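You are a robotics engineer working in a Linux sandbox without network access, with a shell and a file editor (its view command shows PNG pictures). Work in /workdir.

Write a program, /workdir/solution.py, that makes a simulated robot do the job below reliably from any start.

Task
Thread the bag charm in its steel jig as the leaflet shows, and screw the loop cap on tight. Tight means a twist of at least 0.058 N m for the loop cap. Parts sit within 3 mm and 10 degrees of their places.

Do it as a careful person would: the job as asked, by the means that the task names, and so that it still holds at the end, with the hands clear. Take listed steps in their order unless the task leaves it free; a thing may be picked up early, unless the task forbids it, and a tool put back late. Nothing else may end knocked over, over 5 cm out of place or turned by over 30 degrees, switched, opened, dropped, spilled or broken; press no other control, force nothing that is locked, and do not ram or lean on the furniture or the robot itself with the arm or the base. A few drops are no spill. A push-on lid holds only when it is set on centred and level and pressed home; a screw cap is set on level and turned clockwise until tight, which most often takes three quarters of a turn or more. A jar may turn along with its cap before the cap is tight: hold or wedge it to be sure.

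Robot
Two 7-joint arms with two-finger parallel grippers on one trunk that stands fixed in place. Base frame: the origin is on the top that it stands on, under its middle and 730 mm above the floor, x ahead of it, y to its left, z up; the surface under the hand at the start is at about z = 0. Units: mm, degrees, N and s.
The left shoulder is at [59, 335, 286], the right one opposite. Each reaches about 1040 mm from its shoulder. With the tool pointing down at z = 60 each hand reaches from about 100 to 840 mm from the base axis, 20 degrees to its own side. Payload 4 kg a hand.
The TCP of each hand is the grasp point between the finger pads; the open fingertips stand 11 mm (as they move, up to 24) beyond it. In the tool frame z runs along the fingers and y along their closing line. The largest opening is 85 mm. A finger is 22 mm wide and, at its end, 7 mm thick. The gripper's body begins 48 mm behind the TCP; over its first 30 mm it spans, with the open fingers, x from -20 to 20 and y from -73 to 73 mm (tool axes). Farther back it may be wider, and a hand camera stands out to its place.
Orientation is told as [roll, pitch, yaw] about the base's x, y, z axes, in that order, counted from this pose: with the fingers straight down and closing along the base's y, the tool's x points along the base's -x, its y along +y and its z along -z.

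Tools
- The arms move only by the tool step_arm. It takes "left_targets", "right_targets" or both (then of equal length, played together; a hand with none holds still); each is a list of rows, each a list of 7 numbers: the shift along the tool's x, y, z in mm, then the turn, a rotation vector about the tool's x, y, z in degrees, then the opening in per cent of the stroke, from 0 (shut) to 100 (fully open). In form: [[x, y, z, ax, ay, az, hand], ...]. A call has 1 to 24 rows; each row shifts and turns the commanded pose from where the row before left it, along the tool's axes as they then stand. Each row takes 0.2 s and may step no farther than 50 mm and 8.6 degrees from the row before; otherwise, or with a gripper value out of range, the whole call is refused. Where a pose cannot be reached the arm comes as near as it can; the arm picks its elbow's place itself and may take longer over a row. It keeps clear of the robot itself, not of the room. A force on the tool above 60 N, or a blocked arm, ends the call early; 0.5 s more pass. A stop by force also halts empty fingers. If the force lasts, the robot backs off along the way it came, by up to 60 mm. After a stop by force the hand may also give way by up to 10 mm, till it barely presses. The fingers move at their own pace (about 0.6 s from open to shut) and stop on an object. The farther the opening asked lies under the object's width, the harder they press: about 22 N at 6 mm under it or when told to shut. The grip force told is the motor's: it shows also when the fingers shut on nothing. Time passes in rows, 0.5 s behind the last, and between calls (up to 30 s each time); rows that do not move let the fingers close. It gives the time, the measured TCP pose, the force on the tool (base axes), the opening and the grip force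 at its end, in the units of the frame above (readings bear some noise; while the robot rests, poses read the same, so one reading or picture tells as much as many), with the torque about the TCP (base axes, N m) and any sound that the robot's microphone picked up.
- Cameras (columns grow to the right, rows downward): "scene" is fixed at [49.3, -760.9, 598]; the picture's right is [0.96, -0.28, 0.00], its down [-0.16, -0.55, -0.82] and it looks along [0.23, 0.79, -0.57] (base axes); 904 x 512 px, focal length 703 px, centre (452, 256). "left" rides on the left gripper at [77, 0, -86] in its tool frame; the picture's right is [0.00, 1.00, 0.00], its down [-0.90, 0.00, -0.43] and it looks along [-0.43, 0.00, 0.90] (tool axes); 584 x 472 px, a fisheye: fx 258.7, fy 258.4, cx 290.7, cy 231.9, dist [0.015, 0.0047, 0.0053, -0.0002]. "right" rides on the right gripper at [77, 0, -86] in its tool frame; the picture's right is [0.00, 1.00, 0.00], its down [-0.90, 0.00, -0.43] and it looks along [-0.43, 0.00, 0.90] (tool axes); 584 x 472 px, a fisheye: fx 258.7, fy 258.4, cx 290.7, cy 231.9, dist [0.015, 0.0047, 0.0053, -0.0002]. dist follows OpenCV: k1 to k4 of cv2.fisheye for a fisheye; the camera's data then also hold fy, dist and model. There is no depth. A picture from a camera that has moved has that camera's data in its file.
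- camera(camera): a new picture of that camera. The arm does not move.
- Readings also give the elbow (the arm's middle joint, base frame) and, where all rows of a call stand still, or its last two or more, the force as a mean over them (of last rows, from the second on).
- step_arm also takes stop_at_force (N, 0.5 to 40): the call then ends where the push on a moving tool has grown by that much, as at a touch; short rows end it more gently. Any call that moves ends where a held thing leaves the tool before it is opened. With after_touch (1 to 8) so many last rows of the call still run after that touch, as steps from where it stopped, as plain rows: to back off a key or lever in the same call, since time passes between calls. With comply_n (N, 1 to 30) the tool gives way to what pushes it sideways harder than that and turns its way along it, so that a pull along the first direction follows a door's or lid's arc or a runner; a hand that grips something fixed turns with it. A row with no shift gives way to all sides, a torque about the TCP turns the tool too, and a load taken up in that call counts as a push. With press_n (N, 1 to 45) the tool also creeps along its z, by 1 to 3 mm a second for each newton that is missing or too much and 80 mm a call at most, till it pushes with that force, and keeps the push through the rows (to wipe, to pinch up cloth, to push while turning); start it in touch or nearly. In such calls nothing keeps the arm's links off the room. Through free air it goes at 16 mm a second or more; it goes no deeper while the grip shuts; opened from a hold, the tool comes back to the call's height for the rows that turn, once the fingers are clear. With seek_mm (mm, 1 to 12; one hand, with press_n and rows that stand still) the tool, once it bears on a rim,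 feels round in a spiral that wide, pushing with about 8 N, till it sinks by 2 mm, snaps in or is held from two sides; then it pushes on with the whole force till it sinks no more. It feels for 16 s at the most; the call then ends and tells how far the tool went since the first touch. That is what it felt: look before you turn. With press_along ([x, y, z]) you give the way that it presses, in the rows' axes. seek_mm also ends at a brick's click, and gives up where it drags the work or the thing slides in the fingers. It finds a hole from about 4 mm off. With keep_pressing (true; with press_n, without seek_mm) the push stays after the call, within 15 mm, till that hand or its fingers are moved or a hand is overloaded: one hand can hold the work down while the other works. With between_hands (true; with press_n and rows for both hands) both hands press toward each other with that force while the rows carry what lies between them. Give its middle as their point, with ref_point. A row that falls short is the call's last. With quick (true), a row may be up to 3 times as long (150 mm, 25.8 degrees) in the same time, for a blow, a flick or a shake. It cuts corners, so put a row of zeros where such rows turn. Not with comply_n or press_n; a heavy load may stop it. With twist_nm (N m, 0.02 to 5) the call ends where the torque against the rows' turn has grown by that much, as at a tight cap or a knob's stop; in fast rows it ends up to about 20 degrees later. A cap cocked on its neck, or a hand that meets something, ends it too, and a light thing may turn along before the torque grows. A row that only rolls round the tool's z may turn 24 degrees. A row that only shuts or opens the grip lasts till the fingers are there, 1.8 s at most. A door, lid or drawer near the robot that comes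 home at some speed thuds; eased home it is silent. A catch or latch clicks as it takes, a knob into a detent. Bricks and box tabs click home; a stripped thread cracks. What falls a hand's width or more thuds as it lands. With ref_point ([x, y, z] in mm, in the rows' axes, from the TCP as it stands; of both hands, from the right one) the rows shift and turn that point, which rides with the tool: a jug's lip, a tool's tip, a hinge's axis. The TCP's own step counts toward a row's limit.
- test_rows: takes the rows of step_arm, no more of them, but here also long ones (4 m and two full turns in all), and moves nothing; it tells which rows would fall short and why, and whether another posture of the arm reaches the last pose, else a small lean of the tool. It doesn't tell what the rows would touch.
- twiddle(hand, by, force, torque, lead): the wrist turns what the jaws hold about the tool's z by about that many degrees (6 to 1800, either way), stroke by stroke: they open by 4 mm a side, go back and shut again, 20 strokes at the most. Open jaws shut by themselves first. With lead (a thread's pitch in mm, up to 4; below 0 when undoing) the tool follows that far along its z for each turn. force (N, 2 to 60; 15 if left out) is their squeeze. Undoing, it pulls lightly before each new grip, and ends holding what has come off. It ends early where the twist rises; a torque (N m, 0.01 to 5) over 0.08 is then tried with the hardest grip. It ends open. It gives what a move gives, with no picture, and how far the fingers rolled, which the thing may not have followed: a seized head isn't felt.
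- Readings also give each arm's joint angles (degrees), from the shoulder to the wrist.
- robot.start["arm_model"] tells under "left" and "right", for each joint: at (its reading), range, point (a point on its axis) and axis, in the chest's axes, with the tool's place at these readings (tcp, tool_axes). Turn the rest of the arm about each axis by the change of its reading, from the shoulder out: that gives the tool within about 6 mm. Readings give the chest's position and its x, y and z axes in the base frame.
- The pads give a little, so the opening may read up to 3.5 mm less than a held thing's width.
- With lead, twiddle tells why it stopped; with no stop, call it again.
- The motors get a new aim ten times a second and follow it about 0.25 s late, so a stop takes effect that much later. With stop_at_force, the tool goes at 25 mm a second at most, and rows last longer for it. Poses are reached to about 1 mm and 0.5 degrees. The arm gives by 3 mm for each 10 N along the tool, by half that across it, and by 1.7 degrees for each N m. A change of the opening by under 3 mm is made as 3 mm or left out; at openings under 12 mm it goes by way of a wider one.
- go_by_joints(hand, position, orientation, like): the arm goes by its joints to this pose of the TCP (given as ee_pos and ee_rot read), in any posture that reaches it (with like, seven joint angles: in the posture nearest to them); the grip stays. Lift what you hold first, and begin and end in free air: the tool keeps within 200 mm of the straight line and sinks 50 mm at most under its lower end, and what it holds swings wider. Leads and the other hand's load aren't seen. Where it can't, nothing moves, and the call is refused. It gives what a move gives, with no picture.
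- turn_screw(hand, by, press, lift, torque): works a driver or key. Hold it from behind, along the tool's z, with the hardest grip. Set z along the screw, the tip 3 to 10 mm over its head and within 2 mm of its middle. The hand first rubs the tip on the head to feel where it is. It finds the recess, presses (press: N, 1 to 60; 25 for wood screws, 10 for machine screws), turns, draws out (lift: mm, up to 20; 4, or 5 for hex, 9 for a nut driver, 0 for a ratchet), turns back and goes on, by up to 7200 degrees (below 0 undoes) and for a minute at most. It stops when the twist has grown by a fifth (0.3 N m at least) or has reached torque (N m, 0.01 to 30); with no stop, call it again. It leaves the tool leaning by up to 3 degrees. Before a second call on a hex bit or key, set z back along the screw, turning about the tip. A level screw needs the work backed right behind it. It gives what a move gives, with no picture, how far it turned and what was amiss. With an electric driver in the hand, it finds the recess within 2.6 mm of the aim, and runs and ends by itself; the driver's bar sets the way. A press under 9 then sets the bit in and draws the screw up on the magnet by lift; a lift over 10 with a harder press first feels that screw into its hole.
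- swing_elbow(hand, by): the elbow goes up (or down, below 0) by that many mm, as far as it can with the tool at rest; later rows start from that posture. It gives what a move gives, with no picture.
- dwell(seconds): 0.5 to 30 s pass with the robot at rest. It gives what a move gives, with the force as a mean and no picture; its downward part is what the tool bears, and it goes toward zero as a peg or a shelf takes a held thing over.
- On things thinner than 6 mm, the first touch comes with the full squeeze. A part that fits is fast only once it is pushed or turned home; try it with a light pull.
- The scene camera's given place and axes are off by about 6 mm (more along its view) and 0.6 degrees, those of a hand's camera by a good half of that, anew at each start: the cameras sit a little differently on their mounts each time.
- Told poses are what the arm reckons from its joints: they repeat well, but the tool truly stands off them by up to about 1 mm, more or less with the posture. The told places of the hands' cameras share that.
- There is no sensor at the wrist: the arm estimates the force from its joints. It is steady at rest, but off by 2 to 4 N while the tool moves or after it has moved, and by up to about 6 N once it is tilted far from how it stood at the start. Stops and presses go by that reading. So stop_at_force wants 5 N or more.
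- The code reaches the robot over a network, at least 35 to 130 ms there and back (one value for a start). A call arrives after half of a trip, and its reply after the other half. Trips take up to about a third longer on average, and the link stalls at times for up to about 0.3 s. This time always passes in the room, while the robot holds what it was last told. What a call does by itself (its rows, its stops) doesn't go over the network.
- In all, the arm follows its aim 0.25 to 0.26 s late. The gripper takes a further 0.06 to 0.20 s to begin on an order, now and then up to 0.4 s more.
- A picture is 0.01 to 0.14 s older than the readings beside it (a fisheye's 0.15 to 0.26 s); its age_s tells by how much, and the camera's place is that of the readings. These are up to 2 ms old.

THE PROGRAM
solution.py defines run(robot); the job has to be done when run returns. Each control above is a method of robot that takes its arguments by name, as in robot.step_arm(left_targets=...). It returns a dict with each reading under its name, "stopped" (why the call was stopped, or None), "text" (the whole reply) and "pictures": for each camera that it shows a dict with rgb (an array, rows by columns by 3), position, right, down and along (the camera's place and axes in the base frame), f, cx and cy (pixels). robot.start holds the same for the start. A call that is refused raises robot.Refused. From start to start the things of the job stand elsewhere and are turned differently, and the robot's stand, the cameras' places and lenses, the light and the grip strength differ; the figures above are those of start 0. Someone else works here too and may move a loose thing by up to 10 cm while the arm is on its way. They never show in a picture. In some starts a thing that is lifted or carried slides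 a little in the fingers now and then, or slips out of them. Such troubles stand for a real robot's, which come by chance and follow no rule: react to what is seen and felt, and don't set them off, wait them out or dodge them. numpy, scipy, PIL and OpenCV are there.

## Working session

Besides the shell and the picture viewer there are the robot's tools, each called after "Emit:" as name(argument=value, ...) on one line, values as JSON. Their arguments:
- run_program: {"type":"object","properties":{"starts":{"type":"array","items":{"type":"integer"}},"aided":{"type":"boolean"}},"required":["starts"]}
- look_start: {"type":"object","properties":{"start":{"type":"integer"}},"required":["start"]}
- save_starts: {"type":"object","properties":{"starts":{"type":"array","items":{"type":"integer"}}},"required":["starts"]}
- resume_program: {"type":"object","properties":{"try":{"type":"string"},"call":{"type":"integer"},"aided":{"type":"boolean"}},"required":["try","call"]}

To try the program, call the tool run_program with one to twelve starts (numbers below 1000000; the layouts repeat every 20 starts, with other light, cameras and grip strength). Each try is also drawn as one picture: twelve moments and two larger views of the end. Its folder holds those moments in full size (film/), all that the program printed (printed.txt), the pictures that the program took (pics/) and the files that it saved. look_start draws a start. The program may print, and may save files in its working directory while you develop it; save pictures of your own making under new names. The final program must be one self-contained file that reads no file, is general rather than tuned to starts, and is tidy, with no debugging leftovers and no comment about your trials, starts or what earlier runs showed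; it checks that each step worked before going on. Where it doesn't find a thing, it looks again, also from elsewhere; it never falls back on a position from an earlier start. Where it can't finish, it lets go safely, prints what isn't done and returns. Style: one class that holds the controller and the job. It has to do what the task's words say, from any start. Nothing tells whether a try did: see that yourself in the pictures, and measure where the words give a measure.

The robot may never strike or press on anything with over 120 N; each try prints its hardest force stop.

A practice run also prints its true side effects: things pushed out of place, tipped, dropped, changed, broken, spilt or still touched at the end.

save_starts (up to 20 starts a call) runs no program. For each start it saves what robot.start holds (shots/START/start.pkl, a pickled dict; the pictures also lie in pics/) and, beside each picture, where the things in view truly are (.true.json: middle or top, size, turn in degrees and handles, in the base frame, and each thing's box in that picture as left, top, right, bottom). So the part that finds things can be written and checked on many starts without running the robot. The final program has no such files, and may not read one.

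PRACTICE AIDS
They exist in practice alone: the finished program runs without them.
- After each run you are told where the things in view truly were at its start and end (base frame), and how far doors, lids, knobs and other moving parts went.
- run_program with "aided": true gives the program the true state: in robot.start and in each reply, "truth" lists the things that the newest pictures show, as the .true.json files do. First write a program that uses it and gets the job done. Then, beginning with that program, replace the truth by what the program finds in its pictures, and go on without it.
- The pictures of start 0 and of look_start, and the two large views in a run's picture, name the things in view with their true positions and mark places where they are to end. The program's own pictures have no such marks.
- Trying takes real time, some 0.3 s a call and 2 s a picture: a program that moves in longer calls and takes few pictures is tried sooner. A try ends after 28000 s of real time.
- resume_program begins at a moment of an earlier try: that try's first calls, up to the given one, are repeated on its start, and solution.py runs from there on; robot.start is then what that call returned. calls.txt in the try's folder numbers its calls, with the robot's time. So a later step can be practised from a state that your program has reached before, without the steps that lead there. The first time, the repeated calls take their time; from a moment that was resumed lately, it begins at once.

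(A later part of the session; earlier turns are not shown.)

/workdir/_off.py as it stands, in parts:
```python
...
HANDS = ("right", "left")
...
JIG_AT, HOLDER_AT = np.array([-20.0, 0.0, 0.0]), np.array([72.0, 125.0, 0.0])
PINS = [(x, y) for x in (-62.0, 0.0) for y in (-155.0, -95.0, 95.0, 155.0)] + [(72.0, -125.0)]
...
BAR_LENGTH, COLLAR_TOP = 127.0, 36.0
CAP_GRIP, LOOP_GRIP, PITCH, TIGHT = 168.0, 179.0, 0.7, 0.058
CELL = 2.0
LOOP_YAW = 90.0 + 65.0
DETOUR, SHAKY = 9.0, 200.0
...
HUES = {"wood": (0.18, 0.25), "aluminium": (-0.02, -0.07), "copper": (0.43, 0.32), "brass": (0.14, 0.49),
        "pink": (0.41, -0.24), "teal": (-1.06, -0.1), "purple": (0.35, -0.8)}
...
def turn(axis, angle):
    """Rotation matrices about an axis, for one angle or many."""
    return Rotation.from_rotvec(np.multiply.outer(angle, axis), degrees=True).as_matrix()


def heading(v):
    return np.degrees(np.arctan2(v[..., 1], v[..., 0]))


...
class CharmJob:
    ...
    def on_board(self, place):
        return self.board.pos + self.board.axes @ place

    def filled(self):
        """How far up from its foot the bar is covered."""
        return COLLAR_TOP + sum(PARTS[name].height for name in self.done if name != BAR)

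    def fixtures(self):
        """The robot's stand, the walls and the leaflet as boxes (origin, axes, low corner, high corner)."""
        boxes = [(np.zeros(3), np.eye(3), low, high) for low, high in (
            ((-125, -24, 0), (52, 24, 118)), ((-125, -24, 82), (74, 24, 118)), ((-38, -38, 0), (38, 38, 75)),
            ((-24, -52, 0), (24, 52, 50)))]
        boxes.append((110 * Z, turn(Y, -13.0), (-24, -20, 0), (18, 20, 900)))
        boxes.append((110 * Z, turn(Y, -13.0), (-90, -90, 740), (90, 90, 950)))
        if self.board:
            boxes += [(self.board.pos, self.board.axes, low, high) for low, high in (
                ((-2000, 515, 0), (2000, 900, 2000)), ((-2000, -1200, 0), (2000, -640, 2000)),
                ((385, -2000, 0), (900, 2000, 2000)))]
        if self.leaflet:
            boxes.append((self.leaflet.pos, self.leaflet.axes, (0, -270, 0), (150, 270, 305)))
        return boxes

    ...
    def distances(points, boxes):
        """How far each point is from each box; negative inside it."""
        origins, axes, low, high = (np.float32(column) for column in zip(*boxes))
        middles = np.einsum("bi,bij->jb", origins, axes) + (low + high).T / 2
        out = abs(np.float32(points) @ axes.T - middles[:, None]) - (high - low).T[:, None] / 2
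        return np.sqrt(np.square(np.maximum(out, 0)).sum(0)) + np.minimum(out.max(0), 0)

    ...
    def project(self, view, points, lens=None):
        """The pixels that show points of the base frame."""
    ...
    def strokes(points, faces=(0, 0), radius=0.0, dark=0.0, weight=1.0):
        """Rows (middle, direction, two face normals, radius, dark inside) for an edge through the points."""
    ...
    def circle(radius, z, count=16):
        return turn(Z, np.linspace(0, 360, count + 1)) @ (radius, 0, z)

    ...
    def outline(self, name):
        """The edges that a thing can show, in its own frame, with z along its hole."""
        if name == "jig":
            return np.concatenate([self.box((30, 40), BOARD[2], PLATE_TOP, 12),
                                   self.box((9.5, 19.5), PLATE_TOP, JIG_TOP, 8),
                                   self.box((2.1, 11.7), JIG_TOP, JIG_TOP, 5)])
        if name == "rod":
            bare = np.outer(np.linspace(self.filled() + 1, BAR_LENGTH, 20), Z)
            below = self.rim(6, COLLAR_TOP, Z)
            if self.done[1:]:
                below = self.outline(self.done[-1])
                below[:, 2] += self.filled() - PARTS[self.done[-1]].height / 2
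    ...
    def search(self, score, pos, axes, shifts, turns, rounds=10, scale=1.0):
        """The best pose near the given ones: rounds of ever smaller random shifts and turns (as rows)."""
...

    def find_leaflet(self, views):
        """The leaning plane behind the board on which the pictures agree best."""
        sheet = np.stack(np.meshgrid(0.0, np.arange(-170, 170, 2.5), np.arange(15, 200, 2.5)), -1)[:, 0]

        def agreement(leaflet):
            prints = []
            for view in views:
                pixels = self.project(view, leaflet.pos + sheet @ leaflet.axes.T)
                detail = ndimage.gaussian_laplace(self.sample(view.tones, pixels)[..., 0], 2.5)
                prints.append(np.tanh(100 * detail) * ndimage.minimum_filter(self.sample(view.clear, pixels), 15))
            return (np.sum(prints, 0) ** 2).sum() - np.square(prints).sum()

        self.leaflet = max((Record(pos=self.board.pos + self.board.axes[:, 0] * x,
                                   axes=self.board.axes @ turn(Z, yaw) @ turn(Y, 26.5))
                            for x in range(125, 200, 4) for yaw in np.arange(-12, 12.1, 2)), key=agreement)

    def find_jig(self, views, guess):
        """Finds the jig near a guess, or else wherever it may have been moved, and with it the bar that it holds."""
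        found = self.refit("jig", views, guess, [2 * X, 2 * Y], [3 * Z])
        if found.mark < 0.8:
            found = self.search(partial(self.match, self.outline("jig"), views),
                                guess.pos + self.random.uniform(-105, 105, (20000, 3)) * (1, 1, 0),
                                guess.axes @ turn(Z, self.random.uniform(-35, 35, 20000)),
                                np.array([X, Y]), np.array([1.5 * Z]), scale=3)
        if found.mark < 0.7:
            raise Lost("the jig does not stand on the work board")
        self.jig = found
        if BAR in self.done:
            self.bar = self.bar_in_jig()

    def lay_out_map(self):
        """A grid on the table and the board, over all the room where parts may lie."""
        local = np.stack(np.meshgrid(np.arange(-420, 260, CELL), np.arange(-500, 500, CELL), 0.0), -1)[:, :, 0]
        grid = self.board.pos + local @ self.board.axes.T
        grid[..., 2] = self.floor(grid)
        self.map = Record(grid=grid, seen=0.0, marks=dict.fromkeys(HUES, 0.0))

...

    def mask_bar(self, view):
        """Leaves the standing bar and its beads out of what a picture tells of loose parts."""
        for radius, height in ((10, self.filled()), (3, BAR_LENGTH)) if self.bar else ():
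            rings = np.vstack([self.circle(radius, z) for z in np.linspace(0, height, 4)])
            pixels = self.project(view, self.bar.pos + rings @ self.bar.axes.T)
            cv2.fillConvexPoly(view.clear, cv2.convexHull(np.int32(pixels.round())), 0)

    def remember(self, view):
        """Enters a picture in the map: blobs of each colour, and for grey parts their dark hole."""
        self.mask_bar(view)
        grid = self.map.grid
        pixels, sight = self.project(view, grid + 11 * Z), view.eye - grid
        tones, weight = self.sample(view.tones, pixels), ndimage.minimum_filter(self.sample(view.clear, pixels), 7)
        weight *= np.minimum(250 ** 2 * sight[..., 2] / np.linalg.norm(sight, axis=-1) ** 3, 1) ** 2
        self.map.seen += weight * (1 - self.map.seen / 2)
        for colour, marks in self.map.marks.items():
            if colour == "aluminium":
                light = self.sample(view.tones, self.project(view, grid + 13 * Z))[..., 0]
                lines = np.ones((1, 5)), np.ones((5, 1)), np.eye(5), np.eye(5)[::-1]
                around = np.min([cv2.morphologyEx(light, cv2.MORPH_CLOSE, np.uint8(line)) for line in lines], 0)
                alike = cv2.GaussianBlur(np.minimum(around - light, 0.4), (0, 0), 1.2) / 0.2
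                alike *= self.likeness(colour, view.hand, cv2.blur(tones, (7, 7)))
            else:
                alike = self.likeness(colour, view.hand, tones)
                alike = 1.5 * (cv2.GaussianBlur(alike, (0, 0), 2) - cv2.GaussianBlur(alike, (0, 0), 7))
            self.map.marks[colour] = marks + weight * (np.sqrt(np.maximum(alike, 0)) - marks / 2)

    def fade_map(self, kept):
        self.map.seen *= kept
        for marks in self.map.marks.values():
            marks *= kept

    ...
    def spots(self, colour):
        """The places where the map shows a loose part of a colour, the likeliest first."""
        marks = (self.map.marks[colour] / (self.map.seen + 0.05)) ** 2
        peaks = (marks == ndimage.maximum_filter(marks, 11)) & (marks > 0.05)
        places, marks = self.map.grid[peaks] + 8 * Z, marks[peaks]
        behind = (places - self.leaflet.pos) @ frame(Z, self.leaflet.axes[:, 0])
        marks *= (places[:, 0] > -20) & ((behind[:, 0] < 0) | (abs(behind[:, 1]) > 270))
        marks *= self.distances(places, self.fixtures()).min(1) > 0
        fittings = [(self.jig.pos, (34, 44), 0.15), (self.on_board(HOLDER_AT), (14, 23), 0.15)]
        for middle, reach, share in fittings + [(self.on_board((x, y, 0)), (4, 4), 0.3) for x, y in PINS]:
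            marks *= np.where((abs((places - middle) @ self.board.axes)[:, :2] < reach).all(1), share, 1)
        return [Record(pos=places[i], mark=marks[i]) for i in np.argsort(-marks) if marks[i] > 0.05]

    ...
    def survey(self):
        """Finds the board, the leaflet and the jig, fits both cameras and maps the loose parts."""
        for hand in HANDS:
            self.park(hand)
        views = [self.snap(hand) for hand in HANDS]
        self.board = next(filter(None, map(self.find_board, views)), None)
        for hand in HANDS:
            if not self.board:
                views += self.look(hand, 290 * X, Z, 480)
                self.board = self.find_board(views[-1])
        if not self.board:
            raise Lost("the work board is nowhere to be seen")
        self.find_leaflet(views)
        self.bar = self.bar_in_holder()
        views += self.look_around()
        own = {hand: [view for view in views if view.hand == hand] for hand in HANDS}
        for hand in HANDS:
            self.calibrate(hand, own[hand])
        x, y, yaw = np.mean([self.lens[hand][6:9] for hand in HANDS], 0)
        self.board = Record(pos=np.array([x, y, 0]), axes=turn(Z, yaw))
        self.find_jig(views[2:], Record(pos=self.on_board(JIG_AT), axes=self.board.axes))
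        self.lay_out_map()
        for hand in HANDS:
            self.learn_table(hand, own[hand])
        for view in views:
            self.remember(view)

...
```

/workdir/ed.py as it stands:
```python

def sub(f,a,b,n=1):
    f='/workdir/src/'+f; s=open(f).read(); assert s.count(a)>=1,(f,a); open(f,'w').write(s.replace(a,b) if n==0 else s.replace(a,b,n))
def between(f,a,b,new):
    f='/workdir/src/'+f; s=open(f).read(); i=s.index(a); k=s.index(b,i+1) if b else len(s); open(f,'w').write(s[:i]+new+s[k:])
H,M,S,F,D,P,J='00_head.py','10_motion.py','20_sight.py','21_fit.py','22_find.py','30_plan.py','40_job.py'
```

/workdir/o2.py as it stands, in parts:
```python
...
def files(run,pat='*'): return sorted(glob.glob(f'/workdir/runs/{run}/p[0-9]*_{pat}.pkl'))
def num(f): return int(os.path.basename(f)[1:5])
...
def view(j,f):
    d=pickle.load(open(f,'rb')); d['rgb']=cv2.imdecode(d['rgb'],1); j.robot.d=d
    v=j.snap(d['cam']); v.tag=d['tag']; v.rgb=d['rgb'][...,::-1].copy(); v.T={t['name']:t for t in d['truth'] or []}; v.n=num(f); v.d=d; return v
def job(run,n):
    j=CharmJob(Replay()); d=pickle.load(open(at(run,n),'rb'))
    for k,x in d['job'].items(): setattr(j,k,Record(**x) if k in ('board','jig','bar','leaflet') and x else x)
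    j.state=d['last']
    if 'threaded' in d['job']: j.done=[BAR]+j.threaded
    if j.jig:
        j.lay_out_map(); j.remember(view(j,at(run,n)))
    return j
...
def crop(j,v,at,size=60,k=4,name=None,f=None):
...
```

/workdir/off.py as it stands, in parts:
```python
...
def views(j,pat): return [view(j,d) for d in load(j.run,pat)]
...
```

View /workdir/v.png

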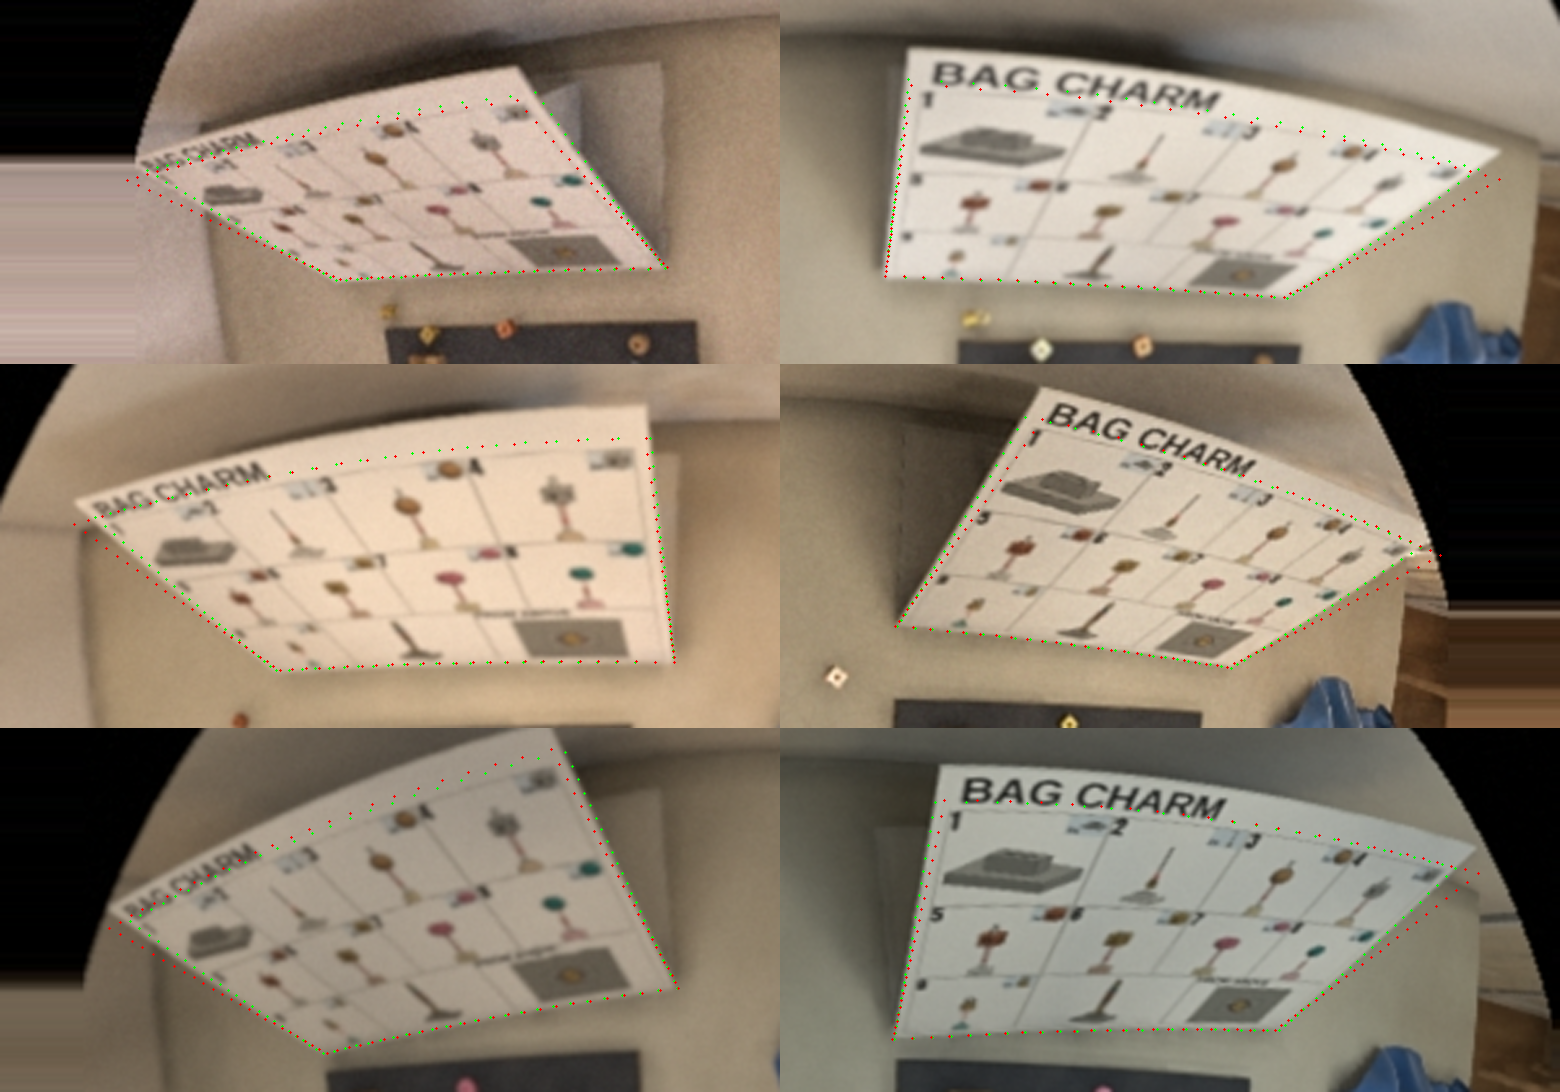

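```bash
cd /workdir; cp -r src src_039; cat > e1.py <<'E'
from ed import *
between(D,'    def find_leaflet','    def find_jig','''    def find_leaflet(self, views):
        """Finds the white sheet that leans behind the board."""
        places = self.random.uniform((110, -120, 0), (230, 120, 0), (8000, 3))
        axes = self.board.axes @ turn(Z, self.random.uniform(-15, 15, len(places))) @ turn(Y, LEAFLET_LEAN)
        self.leaflet = self.search(partial(self.match, self.outline("leaflet"), views),
                                   self.board.pos + places @ self.board.axes.T, axes,
                                   np.array([X, Y]) / 2, np.array([Z]) / 6, rounds=5, scale=8)

''')
sub(F,'''        if name == "jig":
''','''        if name == "leaflet":
            corners = np.array([(0, 210, 8), (0, 210, 305), (0, -210, 305), (0, -210, 8)])
            return np.concatenate([self.strokes(np.linspace(first, last, 20), dark=1)
                                   for first, last in zip(corners, np.roll(corners, -1, 0))])
        if name == "jig":
''')
sub(H,'CELL = 2.0\n','LEAFLET_LEAN = 30.0\nCELL = 2.0\n')
E
python3 e1.py; cat > lf5.py <<'E'
from o2 import *
runs=[d[5:] for d in sorted(glob.glob('runs/03[1469]*'))]
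for run in runs:
    fs=files(run)[:10]; j=job(run,num(files(run)[11])); vs=[view(j,f) for f in fs]
    T={}
    for v in vs: T.update(v.T)
    t=T['leaflet']; A=turn(Z,t['yaw']+90.); c=np.array(t['centre'])*(1,1,0)-100.5*A[:,0]
    def err(): L=j.leaflet; return '%s yaw %.1f m %.2f'%(((L.pos-c)@A)[:2],heading(L.axes[:,0]@A),L.mark)
    t0=time.time(); j.find_leaflet(vs); a=err(); t1=time.time()-t0
    j.lens=dict.fromkeys(HANDS,np.zeros(6)); j.board=Record(**vs[2].d['job']['board']); j.find_leaflet(vs[:2]); print(run,err(),'|',a,'%.1fs'%t1)
E
python3 lf5.py
```

```text
031_start21 [ 8.86 -0.84] yaw 0.2 m 1.66 | [ 1.81 -1.86] yaw 0.3 m 1.66 1.5s
031_start24 [-0.93  0.82] yaw -0.2 m 1.22 | [0.79 0.17] yaw -0.1 m 1.67 1.4s
031_start25 [5.59 0.25] yaw -0.0 m 1.44 | [ 0.33 -0.31] yaw 0.2 m 1.67 1.5s
031_start26 [ 1.13 -0.97] yaw 0.4 m 1.41 | [ 0.65 -0.07] yaw 0.3 m 1.55 1.4s
031_start27 [ 2.25 -0.12] yaw -1.0 m 1.20 | [0.69 0.68] yaw -0.3 m 1.72 1.5s
031_start30 [ 2.49 -2.27] yaw 0.6 m 1.32 | [ 0.49 -1.23] yaw 0.3 m 1.57 1.5s
031_start34 [ 4.73 -6.61] yaw 0.1 m 1.37 | [0.45 0.7 ] yaw 0.1 m 1.55 1.4s
031_start35 [ 5.65 -4.62] yaw -0.1 m 1.43 | [ 1.43 -0.65] yaw 0.2 m 1.59 1.2s
031_start36 [3.77 5.  ] yaw -0.8 m 1.26 | [-0.42  1.82] yaw -0.2 m 1.50 1.3s
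031_start37 [ 3.14 -0.87] yaw 0.1 m 1.15 | [ 0.09 -0.08] yaw 0.4 m 1.71 1.3s
031_start38 [ 4.16 -0.65] yaw -0.4 m 1.11 | [-0.78  0.23] yaw 0.2 m 1.52 1.3s
031_start39 [4.82 2.05] yaw -0.6 m 1.43 | [0.56 1.06] yaw -0.2 m 1.66 1.4s
034_start40 [-0.47  2.05] yaw 0.1 m 1.17 | [-0.16  0.4 ] yaw 0.5 m 1.41 1.3s
034_start41 [3.83 1.  ] yaw 0.5 m 1.09 | [ 1.11 -1.12] yaw 0.3 m 1.51 1.4s
034_start42 [ 1.63 -2.7 ] yaw 0.7 m 1.63 | [0.45 0.05] yaw 0.3 m 1.61 1.3s
034_start43 [1.13 9.93] yaw -0.9 m 1.00 | [0.27 1.01] yaw 0.4 m 1.72 1.3s
034_start44 [1.49 2.25] yaw -0.4 m 1.43 | [ 0.71 -0.08] yaw 0.2 m 1.66 1.4s
034_start45 [ 5.54 -1.51] yaw -0.0 m 1.38 | [2.01 0.08] yaw 0.2 m 1.63 1.6s
034_start46 [ 6.77 -1.6 ] yaw 0.5 m 1.35 | [ 1.19 -1.61] yaw 0.3 m 1.66 1.7s
034_start47 [-0.27 -1.96] yaw -0.5 m 1.44 | [0.04 1.83] yaw -0.5 m 1.58 1.6s
034_start48 [6.63 2.47] yaw -0.0 m 1.56 | [2.07 0.47] yaw 0.4 m 1.51 1.6s
034_start49 [2.31 0.57] yaw -0.1 m 1.58 | [0.26 0.38] yaw 0.0 m 1.59 1.6s
034_start50 [12.51  4.18] yaw -1.0 m 1.18 | [0.5  0.46] yaw 0.3 m 1.59 1.6s
034_start51 [6.5  4.28] yaw -1.2 m 0.95 | [0.79 0.67] yaw 0.1 m 1.52 1.6s
036_start52 [0.42 1.5 ] yaw -0.0 m 1.53 | [0.98 0.98] yaw 0.1 m 1.62 1.7s
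036_start53 [4.98 2.36] yaw 0.0 m 1.29 | [-0.37  0.85] yaw 0.5 m 1.45 1.6s
036_start54 [6.29 3.69] yaw 1.2 m 1.25 | [0.14 0.95] yaw 0.4 m 1.47 1.6s
036_start55 [0.62 3.08] yaw -0.2 m 1.28 | [-0.48  0.59] yaw 0.3 m 1.29 1.5s
036_start56 [4.83 5.54] yaw -1.4 m 1.05 | [0.49 2.36] yaw -0.4 m 1.61 1.4s
036_start57 [ 2.   -0.96] yaw 0.5 m 1.60 | [ 0.07 -0.09] yaw 0.5 m 1.65 1.5s
036_start58 [-0.86  6.68] yaw 0.2 m 1.20 | [0.58 1.52] yaw -0.1 m 1.47 1.4s
036_start59 [2.92 6.83] yaw -0.4 m 1.52 | [0.81 1.57] yaw -0.1 m 1.77 1.5s
036_start60 [-2.93 -0.5 ] yaw -0.4 m 0.98 | [ 1.07 -0.39] yaw 0.3 m 1.54 1.7s
036_start62 [6.06 3.  ] yaw 0.1 m 1.27 | [1.61 0.11] yaw 0.6 m 1.49 1.8s
036_start63 [3.63 4.57] yaw 0.1 m 1.25 | [0.39 0.37] yaw 0.4 m 1.52 1.7s
036_start66 [ 3.45 -2.2 ] yaw -0.4 m 1.07 | [ 0.39 -0.  ] yaw 0.5 m 1.41 1.5s
039_start54 [4.99 2.45] yaw 0.7 m 1.20 | [-0.18  1.25] yaw 0.3 m 1.49 1.5s
039_start61 [6.93 5.55] yaw 0.7 m 1.41 | [1.11 0.31] yaw 0.4 m 1.50 1.6s
039_start64 [4.35 1.4 ] yaw -0.7 m 1.06 | [ 0.86 -0.23] yaw 0.0 m 1.65 1.7s
039_start65 [1.49 4.47] yaw -1.0 m 1.09 | [ 0.62 -0.78] yaw 0.2 m 1.67 1.7s
039_start67 [5.81 3.14] yaw -0.5 m 1.30 | [0.12 1.13] yaw -0.3 m 1.39 1.6s
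039_start68 [ 4.9  -5.94] yaw -0.0 m 1.35 | [ 1.05 -0.83] yaw 0.3 m 1.48 1.7s
039_start69 [ 1.48 -0.16] yaw -0.2 m 1.32 | [-0.17 -0.58] yaw -0.0 m 1.55 1.5s
039_start70 [2.54 2.09] yaw 0.2 m 1.41 | [ 0.03 -0.51] yaw 0.3 m 1.66 1.5s
```

```bash
cd /workdir; cat > e1.py <<'E'
from ed import *
sub(J,'''        self.find_jig(views[2:],''','''        self.find_leaflet(views)
        self.find_jig(views[2:],''')
sub(M,'(0, -270, 0), (150, 270, 305)','(-1, -220, 0), (150, 220, 310)')
between(D,'    def mask_bar','    def remember','''    def mask_fixed(self, view):
        """Leaves the leaflet's print, the standing bar and its beads out of what a picture tells of loose parts."""
        sheet = np.maximum(self.outline("leaflet")[:, :3], (0, -np.inf, 35))
        cv2.fillPoly(view.clear, [np.int32(self.project(view, self.leaflet.pos + sheet @ self.leaflet.axes.T))], 0)
        for radius, height in ((10, self.filled()), (3, BAR_LENGTH)) if self.bar else ():
            rings = np.vstack([self.circle(radius, z) for z in np.linspace(0, height, 4)])
            pixels = self.project(view, self.bar.pos + rings @ self.bar.axes.T)
            cv2.fillConvexPoly(view.clear, cv2.convexHull(np.int32(pixels.round())), 0)

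''')
sub(D,'self.mask_bar(view)','self.mask_fixed(view)')
between(D,'        behind = (places','        fittings =','''        marks *= (places[:, 0] > -20) & (self.distances(places, self.fixtures()).min(1) > 0)
''')
E
python3 e1.py; cat >> o2.py <<'E'
def fixleaf(j,run):
    fs=files(run)[:10]; k=job(run,num(files(run)[11])); k.find_leaflet([view(k,f) for f in fs]); j.leaflet=k.leaflet
def replay_map(run,upto):
    """The map as the job would have had it at that call, and the truth then."""
    j=job(run,num(files(run)[11])); fixleaf(j,run); j.lay_out_map(); T={}; prev=None
    for f in files(run):
        if num(f)>upto: break
        v=view(j,f); T.update(v.T)
        if v.d['job']['jig']:
            for k in ('jig','bar'): x=v.d['job'][k]; setattr(j,k,Record(**x) if x else None)
            j.done=v.d['job']['done']; j.lens=v.d['job']['lens']
            if v.tag=='look_around' and prev!='look_around': j.fade_map(0.1)
        if v.tag=='note_place': pass
        if v.tag in ('survey','look_around','look_closely','note_place'): j.remember(v)
        prev=v.tag
    return j,T
E
grep -n "aluminium\|PLACED" runs/039_start64/log.txt | cut -c1-170 | head -30; ls runs/039_start64 | tail -50 | tr '\n' ' '
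```

```text
14:81 209   SETDOWN PLACED [-22.4 -10.  185. ] 2
25:151 413 == aluminium cube
26:163 447   fit aluminium cube [155, 159, 163] [274.3 -68.6  16. ] m 1.55 tilt 0 yaw 166 err [0.3 0.4 0. ] T yaw 166 tilt 0
31:176 477   SETDOWN PLACED [-3.4 30.  29. ] 16
32:aluminium cube: placed
33:245 710   fit aluminium cube [238, 241, 245] [357.5 -99.8  16. ] m 0.34 tilt 90 yaw 17 err [  26.5 -121.8  -12. ] T yaw -91 tilt 0
36:254 729   fit aluminium cube [248, 251, 254] [ 356.2 -163.7   16. ] m 0.97 tilt 180 yaw -82 err [  25.2 -185.7  -12. ] T yaw -91 tilt 0
39:264 750   fit aluminium cube [257, 260, 264] [ 389.8 -129.5   15.7] m 0.96 tilt 17 yaw 135 err [  58.8 -151.5  -12.3] T yaw -91 tilt 0
42:274 770   fit aluminium cube [267, 271, 274] [ 367.6 -121.2   18.2] m 0.42 tilt 90 yaw -104 err [  36.6 -143.2   -9.8] T yaw -91 tilt 0
45:312 902   fit aluminium cube [304, 308, 312] [349.8 -97.2  16. ] m 0.31 tilt 0 yaw -145 err [  18.8 -119.2  -12. ] T yaw -91 tilt 0
48:321 921   fit aluminium cube [315, 318, 321] [ 356.4 -163.5   22.5] m 1.01 tilt 54 yaw -50 err [  25.4 -185.5   -5.5] T yaw -91 tilt 0
51:330 938   fit aluminium cube [324, 327, 330] [ 390.8 -131.4   16. ] m 0.83 tilt 90 yaw 121 err [  59.8 -153.4  -12. ] T yaw -91 tilt 0
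54:339 964   fit aluminium cube [333, 336, 339] [ 301.4 -169.2   16. ] m 0.32 tilt 0 yaw 78 err [ -29.6 -191.2  -12. ] T yaw -91 tilt 0
57:348 988   fit aluminium cube [342, 345, 348] [ 363.3 -178.9   21.2] m 0.45 tilt 64 yaw -172 err [  32.3 -200.9   -6.8] T yaw -91 tilt 0
60:359 1009   fit aluminium cube [351, 355, 359] [ 369.9 -117.5   19. ] m 0.46 tilt 180 yaw -42 err [  38.9 -139.5   -9. ] T yaw -91 tilt 0
63:Not done: the aluminium cube is nowhere to be seen. In place: charm bar, wooden bead.
p0231_look_around.pkl p0234_look_around.pkl p0238_look_closely.pkl p0241_look_closely.pkl p0245_look_closely.pkl p0248_look_closely.pkl p0251_look_closely.pkl p0254_look_closely.pkl p0257_look_closely.pkl p0260_look_closely.pkl p0264_look_closely.pkl p0267_look_closely.pkl p0271_look_closely.pkl p0274_look_closely.pkl p0277_look_around.pkl p0280_look_around.pkl p0284_look_around.pkl p0287_look_around.pkl p0291_look_around.pkl p0294_look_around.pkl p0297_look_around.pkl p0300_look_around.pkl p0304_look_closely.pkl p0308_look_closely.pkl p0312_look_closely.pkl p0315_look_closely.pkl p0318_look_closely.pkl p0321_look_closely.pkl p0324_look_closely.pkl p0327_look_closely.pkl p0330_look_closely.pkl p0333_look_closely.pkl p0336_look_closely.pkl p0339_look_closely.pkl p0342_look_closely.pkl p0345_look_closely.pkl p0348_look_closely.pkl p0351_look_closely.pkl p0355_look_closely.pkl p0359_look_closely.pkl p0362_look_around.pkl p0365_look_around.pkl p0369_look_around.pkl p0372_look_around.pkl p0376_look_around.pkl p0379_look_around.pkl p0382_look_around.pkl p0385_look_around.pkl printed.txt solution.py 
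```

```bash
cd /workdir; cat > m1.py <<'E'
from o2 import *
run='039_start64'
j,T=replay_map(run,234); print(T['aluminium cube'],j.jig.pos)
ims=[]
for f in files(run):
    if 178<num(f)<235:
        v=view(j,f); ims.append(crop(j,v,j.jig.pos+25*Z,110,2.5))
ims=(ims+[ims[0]*0]*20)[:20]
m=(j.map.marks['aluminium']/(j.map.seen+0.05))**2
loc=(j.map.grid-j.jig.pos)@j.jig.axes; i,k=np.unravel_index(np.linalg.norm(loc[...,:2],axis=-1).argmin(),m.shape)
ims[-1]=cv2.cvtColor(cv2.resize(np.uint8(np.clip(m[i-30:i+31,k-30:k+31].T[::-1,::-1]*400,0,255)),ims[0].shape[:2],interpolation=cv2.INTER_NEAREST),cv2.COLOR_GRAY2BGR)
cv2.imwrite('v.png',np.vstack([np.hstack(ims[r*5:r*5+5]) for r in range(4)]))
print([(s.pos-j.jig.pos,round(s.mark,2)) for s in j.spots('aluminium')], m[i-30:i+31,k-30:k+31].max())
E
python3 m1.py
```

```text
{'name': 'aluminium cube', 'centre': [331.0, 22.0, 28.0], 'size': [14.0, 14.0, 14.0], 'yaw': -91.0, 'tilt': 0, 'foot_top_z': [21.0, 35.0]} [336.04  -9.23   0.  ]
[(array([ 16.18, -89.87,  17.  ]), np.float32(0.25)), (array([  20.26, -153.86,   17.  ]), np.float32(0.23)), (array([ -41.75, -145.94,   17.  ]), np.float32(0.17)), (array([-3.97, 30.11, 27.  ]), np.float32(0.14)), (array([  84.21, -117.78,   17.  ]), np.float32(0.13)), (array([  44.2 , -105.83,   17.  ]), np.float32(0.11)), (array([-102.1 ,  139.99,    8.  ]), np.float32(0.1)), (array([-35.83, -81.93,  17.  ]), np.float32(0.1)), (array([-20.02,  70.09,  17.  ]), np.float32(0.09)), (array([177.82, 200.33,   8.  ]), np.float32(0.09)), (array([177.84, 186.33,   8.  ]), np.float32(0.08)), (array([177.87, 164.33,   8.  ]), np.float32(0.08)), (array([  78.63, -451.79,    8.  ]), np.float32(0.08)), (array([-46.12, 156.06,  17.  ]), np.float32(0.07)), (array([179.95,  98.34,   8.  ]), np.float32(0.07)), (array([177.81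, 214.33,   8.  ]), np.float32(0.07)), (array([ 91.88, 152.23,  17.  ]), np.float32(0.07)), (array([-63.99,  52.03,  17.  ]), np.float32(0.07)), (array([180.08,  -9.66,   8.  ]), np.float32(0.07)), (array([-55.88, -43.96,  17.  ]), np.float32(0.07)), (array([ -81.8 , -109.99,   17.  ]), np.float32(0.06)), (array([182.14, -53.66,   8.  ]), np.float32(0.06)), (array([-46.05, 100.06,  17.  ]), np.float32(0.06)), (array([ 17.89, 146.14,  17.  ]), np.float32(0.06)), (array([182.12, -41.66,   8.  ]), np.float32(0.06)), (array([179.92, 120.34,   8.  ]), np.float32(0.06)), (array([-226.37,  357.84,    8.  ]), np.float32(0.06)), (array([ 184.23, -133.66,    8.  ]), np.float32(0.06)), (array([-71.9 , -21.97,  17.  ]), np.float32(0.06)), (array([-81.84, -75.99,  17.  ]), np.float32(0.06)), (array([-69.88, -43.97,  17.  ]), np.float32(0.05)), (array([-279.92,  -10.23,    8.  ]), np.float32(0.05)), (array([-59.85, -61.96,  17.  ]), np.float32(0.05)), (array([180.05,  12.34,   8.  ]), np.float32(0.05)), (array([ 184.26, -157.66,    8.  ]), np.float32(0.05)), (array([-240.39,  373.82,    8.  ]), np.float32(0.05)), (array([-55.91, -13.96,  17.  ]), np.float32(0.05))] 0.94751984
```

View /workdir/v.png

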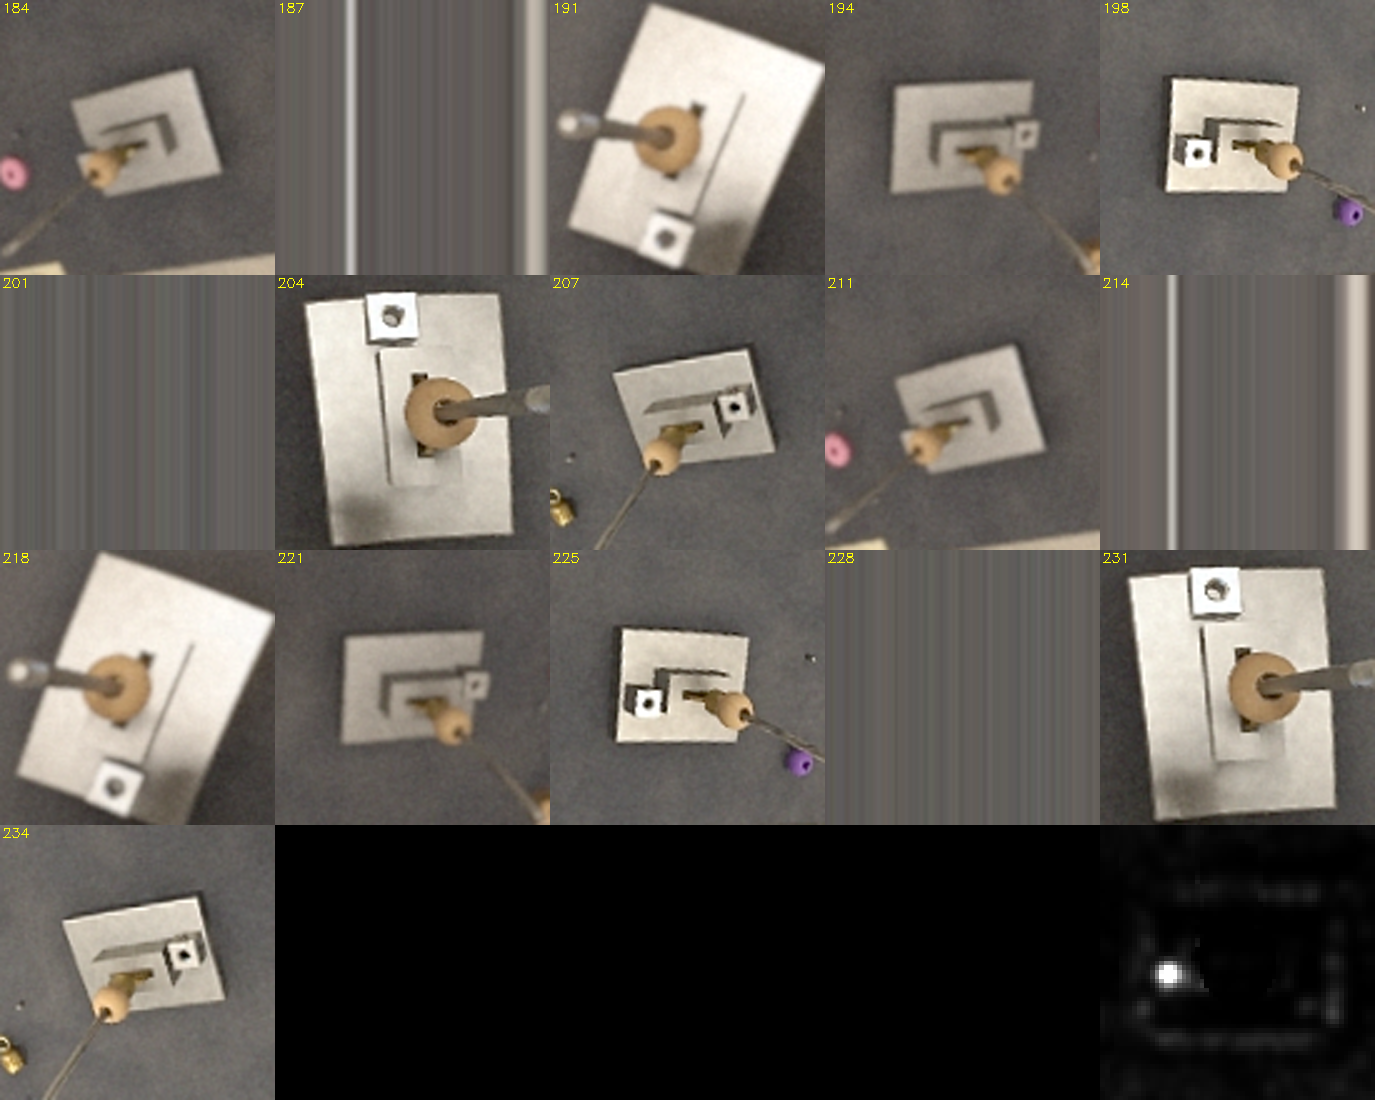

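```bash
cd /workdir; cat > m2.py <<'E'
from o2 import *
for run in [d[5:] for d in sorted(glob.glob('runs/036*'))][:10]:
  for upto in (num(files(run)[11]),num(files(run,'look_closely')[-1])):
    j,T=replay_map(run,upto); out=[]
    for c in HUES:
        m=(j.map.marks[c]/(j.map.seen+0.05))**2; pk=(m==ndimage.maximum_filter(m,11))
        loc=abs((j.map.grid-j.jig.pos)@j.jig.axes)[...,:2]; blk=(loc<(12,22)).all(-1); pl=(loc<(34,44)).all(-1)&~blk
        hl=(abs((j.map.grid-j.on_board(HOLDER_AT))@j.board.axes)[...,:2]<(14,23)).all(-1)
        a,b,h=(m*pk*blk).max(),(m*pk*pl).max(),(m*pk*hl).max()
        if max(a,b,h)>0.08: out.append('%s %.2f/%.2f/h%.2f'%(c[:4],a,b,h))
    print(run,upto,*out)
E
python3 m2.py
```

```text
036_start52 38 wood 0.00/0.00/h0.61 alum 0.21/0.11/h0.08
036_start52 514 wood 0.00/0.16/h0.72 alum 0.07/0.11/h0.00 copp 0.00/0.01/h0.10 bras 0.00/0.00/h0.15
036_start53 38 wood 0.00/0.00/h0.42 alum 0.14/0.13/h0.00
036_start53 371 wood 0.00/0.00/h0.73 alum 0.14/0.09/h0.00 copp 0.00/0.00/h0.10 bras 0.00/0.00/h0.14
036_start54 39 wood 0.00/0.00/h0.68 alum 0.19/0.10/h0.03
036_start54 350 wood 0.00/0.00/h0.67 alum 0.12/0.08/h0.03
036_start55 39 wood 0.00/0.00/h0.44 alum 0.43/0.16/h0.00 copp 0.00/0.00/h0.09
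036_start55 446 wood 0.00/0.00/h0.60 alum 0.26/0.08/h0.00 copp 0.00/0.00/h0.10 bras 0.00/0.00/h0.19
036_start56 38 wood 0.00/0.00/h0.51 alum 0.45/0.21/h0.00
036_start56 300 wood 0.00/0.00/h0.69 alum 0.45/0.13/h0.00 copp 0.00/0.00/h0.13 bras 0.00/0.00/h0.13
036_start57 38 wood 0.00/0.00/h0.49 alum 0.36/0.24/h0.00
036_start57 286 wood 0.00/0.00/h0.53 alum 0.36/0.08/h0.00 copp 0.00/0.00/h0.11 bras 0.00/0.00/h0.12
036_start58 39 wood 0.00/0.00/h0.71 alum 0.19/0.14/h0.00
036_start58 294 wood 0.00/0.00/h0.67 alum 0.19/0.14/h0.01 copp 0.00/0.00/h0.09 bras 0.00/0.00/h0.11
036_start59 38 wood 0.00/0.00/h0.55 alum 0.37/0.20/h0.05
036_start59 372 wood 0.00/0.00/h0.66 alum 0.23/0.07/h0.00 copp 0.00/0.00/h0.15 bras 0.00/0.00/h0.13
036_start60 38 wood 0.00/0.00/h0.55 alum 0.32/0.14/h0.00
036_start60 326 wood 0.00/0.00/h0.66 alum 0.32/0.17/h0.00 copp 0.00/0.00/h0.13 bras 0.00/0.00/h0.18
036_start62 38 wood 0.00/0.00/h0.51 alum 0.42/0.09/h0.00
036_start62 291 wood 0.00/0.00/h0.76 alum 0.42/0.04/h0.02 copp 0.00/0.00/h0.14 bras 0.00/0.00/h0.12
```

```bash
cd /workdir; cat > e1.py <<'E'
from ed import *
between(D,'        fittings =','        return [Record(pos=places[i]','''        fittings = [(self.on_board(HOLDER_AT), (14, 23), 0.15 if colour == "wood" else 0.5)]
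        fittings += [(self.on_board((x, y, 0)), (4, 4), 0.3) for x, y in PINS]
        if colour == "aluminium":
            fittings += [(self.jig.pos, (34, 44), 0.6), (self.jig.pos, (12, 22), 0.25)]
        for middle, reach, share in fittings:
            marks *= np.where((abs((places - middle) @ self.board.axes)[:, :2] < reach).all(1), share, 1)
''')
E
python3 e1.py; head -24 runs/039_start54/log.txt | cut -c1-230; grep -h "charm bar:" runs/03*/log.txt runs/02*/log.txt | sort | uniq -c; grep -l "charm bar:" runs/03*/log.txt runs/02*/log.txt
```

```text
32 84 survey board [205.9  41.5   0. ] jig [185.9  41.8   0. ] 1.22 [array([205.6,  41.3]), array([206.3,  41.7])]
32 84 == charm bar
40 98   bar tip [-0.4 -0.7] m 1.07 jig [185.9  41.8] 0.2 1.22 [278. 166.  72.] T yaw -90 tilt 0
50 111   held [ 0.1  0.  58.4] -> [ 9.2  0.  62. ] turn [-0.   0.2  0. ] m 0.78 true [-0.4 -0.2 83.5] T yaw -90 tilt 0
50 111   pecks
58 120   SETDOWN (array([254.,  42.,  25.]), 'T yaw -90 tilt 103') [ 0.   0.1 -1. ]
charm bar: it has shifted in the fingers
95 207   bar tip [ 0.8 -3.6] m 0.41 jig [185.7  41.8] -0.3 1.18 [254.  42.  25.] T yaw -90 tilt 103
charm bar: it does not stand in its holder
133 310   fit charm bar [127, 130, 133] [315.8 102.4   6. ] m 1.07 tilt 90 yaw -179 err [ 61.8  60.4 -19. ] T yaw -90 tilt 103
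133 310   fit brass cube [127, 130, 133] [310.8 155.6  16. ] m 1.93 tilt 0 yaw 46 err [-0.2  0.6  0. ] T yaw 136 tilt 0
133 310   fit loop cap [127, 130, 133] [311.7 155.5  16. ] m 1.48 tilt 0 yaw 111 err [-25.3 -58.5   9. ] T yaw 10 tilt 90
133 310   shows locate True col 0.79 
151 353   fit charm bar [145, 148, 151] [339.8 291.8  51.1] m 0.45 tilt 19 yaw 153 err [ 85.8 249.8  26.1] T yaw -90 tilt 103
151 353   fit brass cube [145, 148, 151] [333.1 309.1   7. ] m 0.88 tilt 178 yaw -179 err [ 22.1 154.1  -9. ] T yaw 136 tilt 0
151 353   fit loop cap [145, 148, 151] [331.3 309.8   8.6] m 1.59 tilt 111 yaw -15 err [-0.4  0.2  0.5] T yaw -16 tilt 113
151 353   shows locate True col 0.70 
187 447   fit charm bar [180, 184, 187] [315.8 121.7   5.7] m 1.18 tilt 89 yaw -179 err [ 61.8  79.7 -19.3] T yaw -90 tilt 103
187 447   fit brass cube [180, 184, 187] [311.1 155.5  16. ] m 2.00 tilt 0 yaw -45 err [0.1 0.5 0. ] T yaw 136 tilt 0
187 447   fit loop cap [180, 184, 187] [312.8 156.2  15.5] m 1.46 tilt 13 yaw 80 err [ -18.2 -147.8    9.5] T yaw -16 tilt 113
187 447   shows locate True col 0.67 
196 475   fit charm bar [190, 193, 196] [337.  302.4  59.3] m 0.48 tilt 12 yaw 13 err [ 83.  260.4  34.3] T yaw -90 tilt 103
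196 475   fit brass cube [190, 193, 196] [333.3 307.8   7. ] m 0.76 tilt 3 yaw 15 err [ 22.3 152.8  -9. ] T yaw 136 tilt 0
196 475   fit loop cap [190, 193, 196] [331.2 310.    8.6] m 1.61 tilt 112 yaw -16 err [-0.6  0.4  0.4] T yaw -16 tilt 113
      1 charm bar: it does not go in
      4 charm bar: it does not stand in its holder
      1 charm bar: it has shifted in the fingers
      6 charm bar: it is not in its place
      1 charm bar: no place to lay the charm bar down
      6 charm bar: something is in the way of the fingers
      1 charm bar: the left arm was stopped on its way (stopped (left hand): the arm was blocked (hand on something outside); the commanded pose is now the measured one)
      3 charm bar: the left arm was stopped on its way (stopped (left hand): the force on the tool passed its limit at 60 N (the readings are from after the stop); the commanded pose is now the measured one)
      4 charm bar: the part has slipped from the fingers
      1 charm bar: the right arm was stopped on its way (stopped (right hand): the held thing left the tool; the commanded pose is now the measured one)
      1 charm bar: there is no room for the fingers
runs/034_start50/log.txt
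runs/038_start54/log.txt
runs/039_start54/log.txt
runs/039_start68/log.txt
runs/020_start14/log.txt
runs/021_start16/log.txt
runs/021_start17/log.txt
runs/021_start18/log.txt
runs/021_start19/log.txt
```

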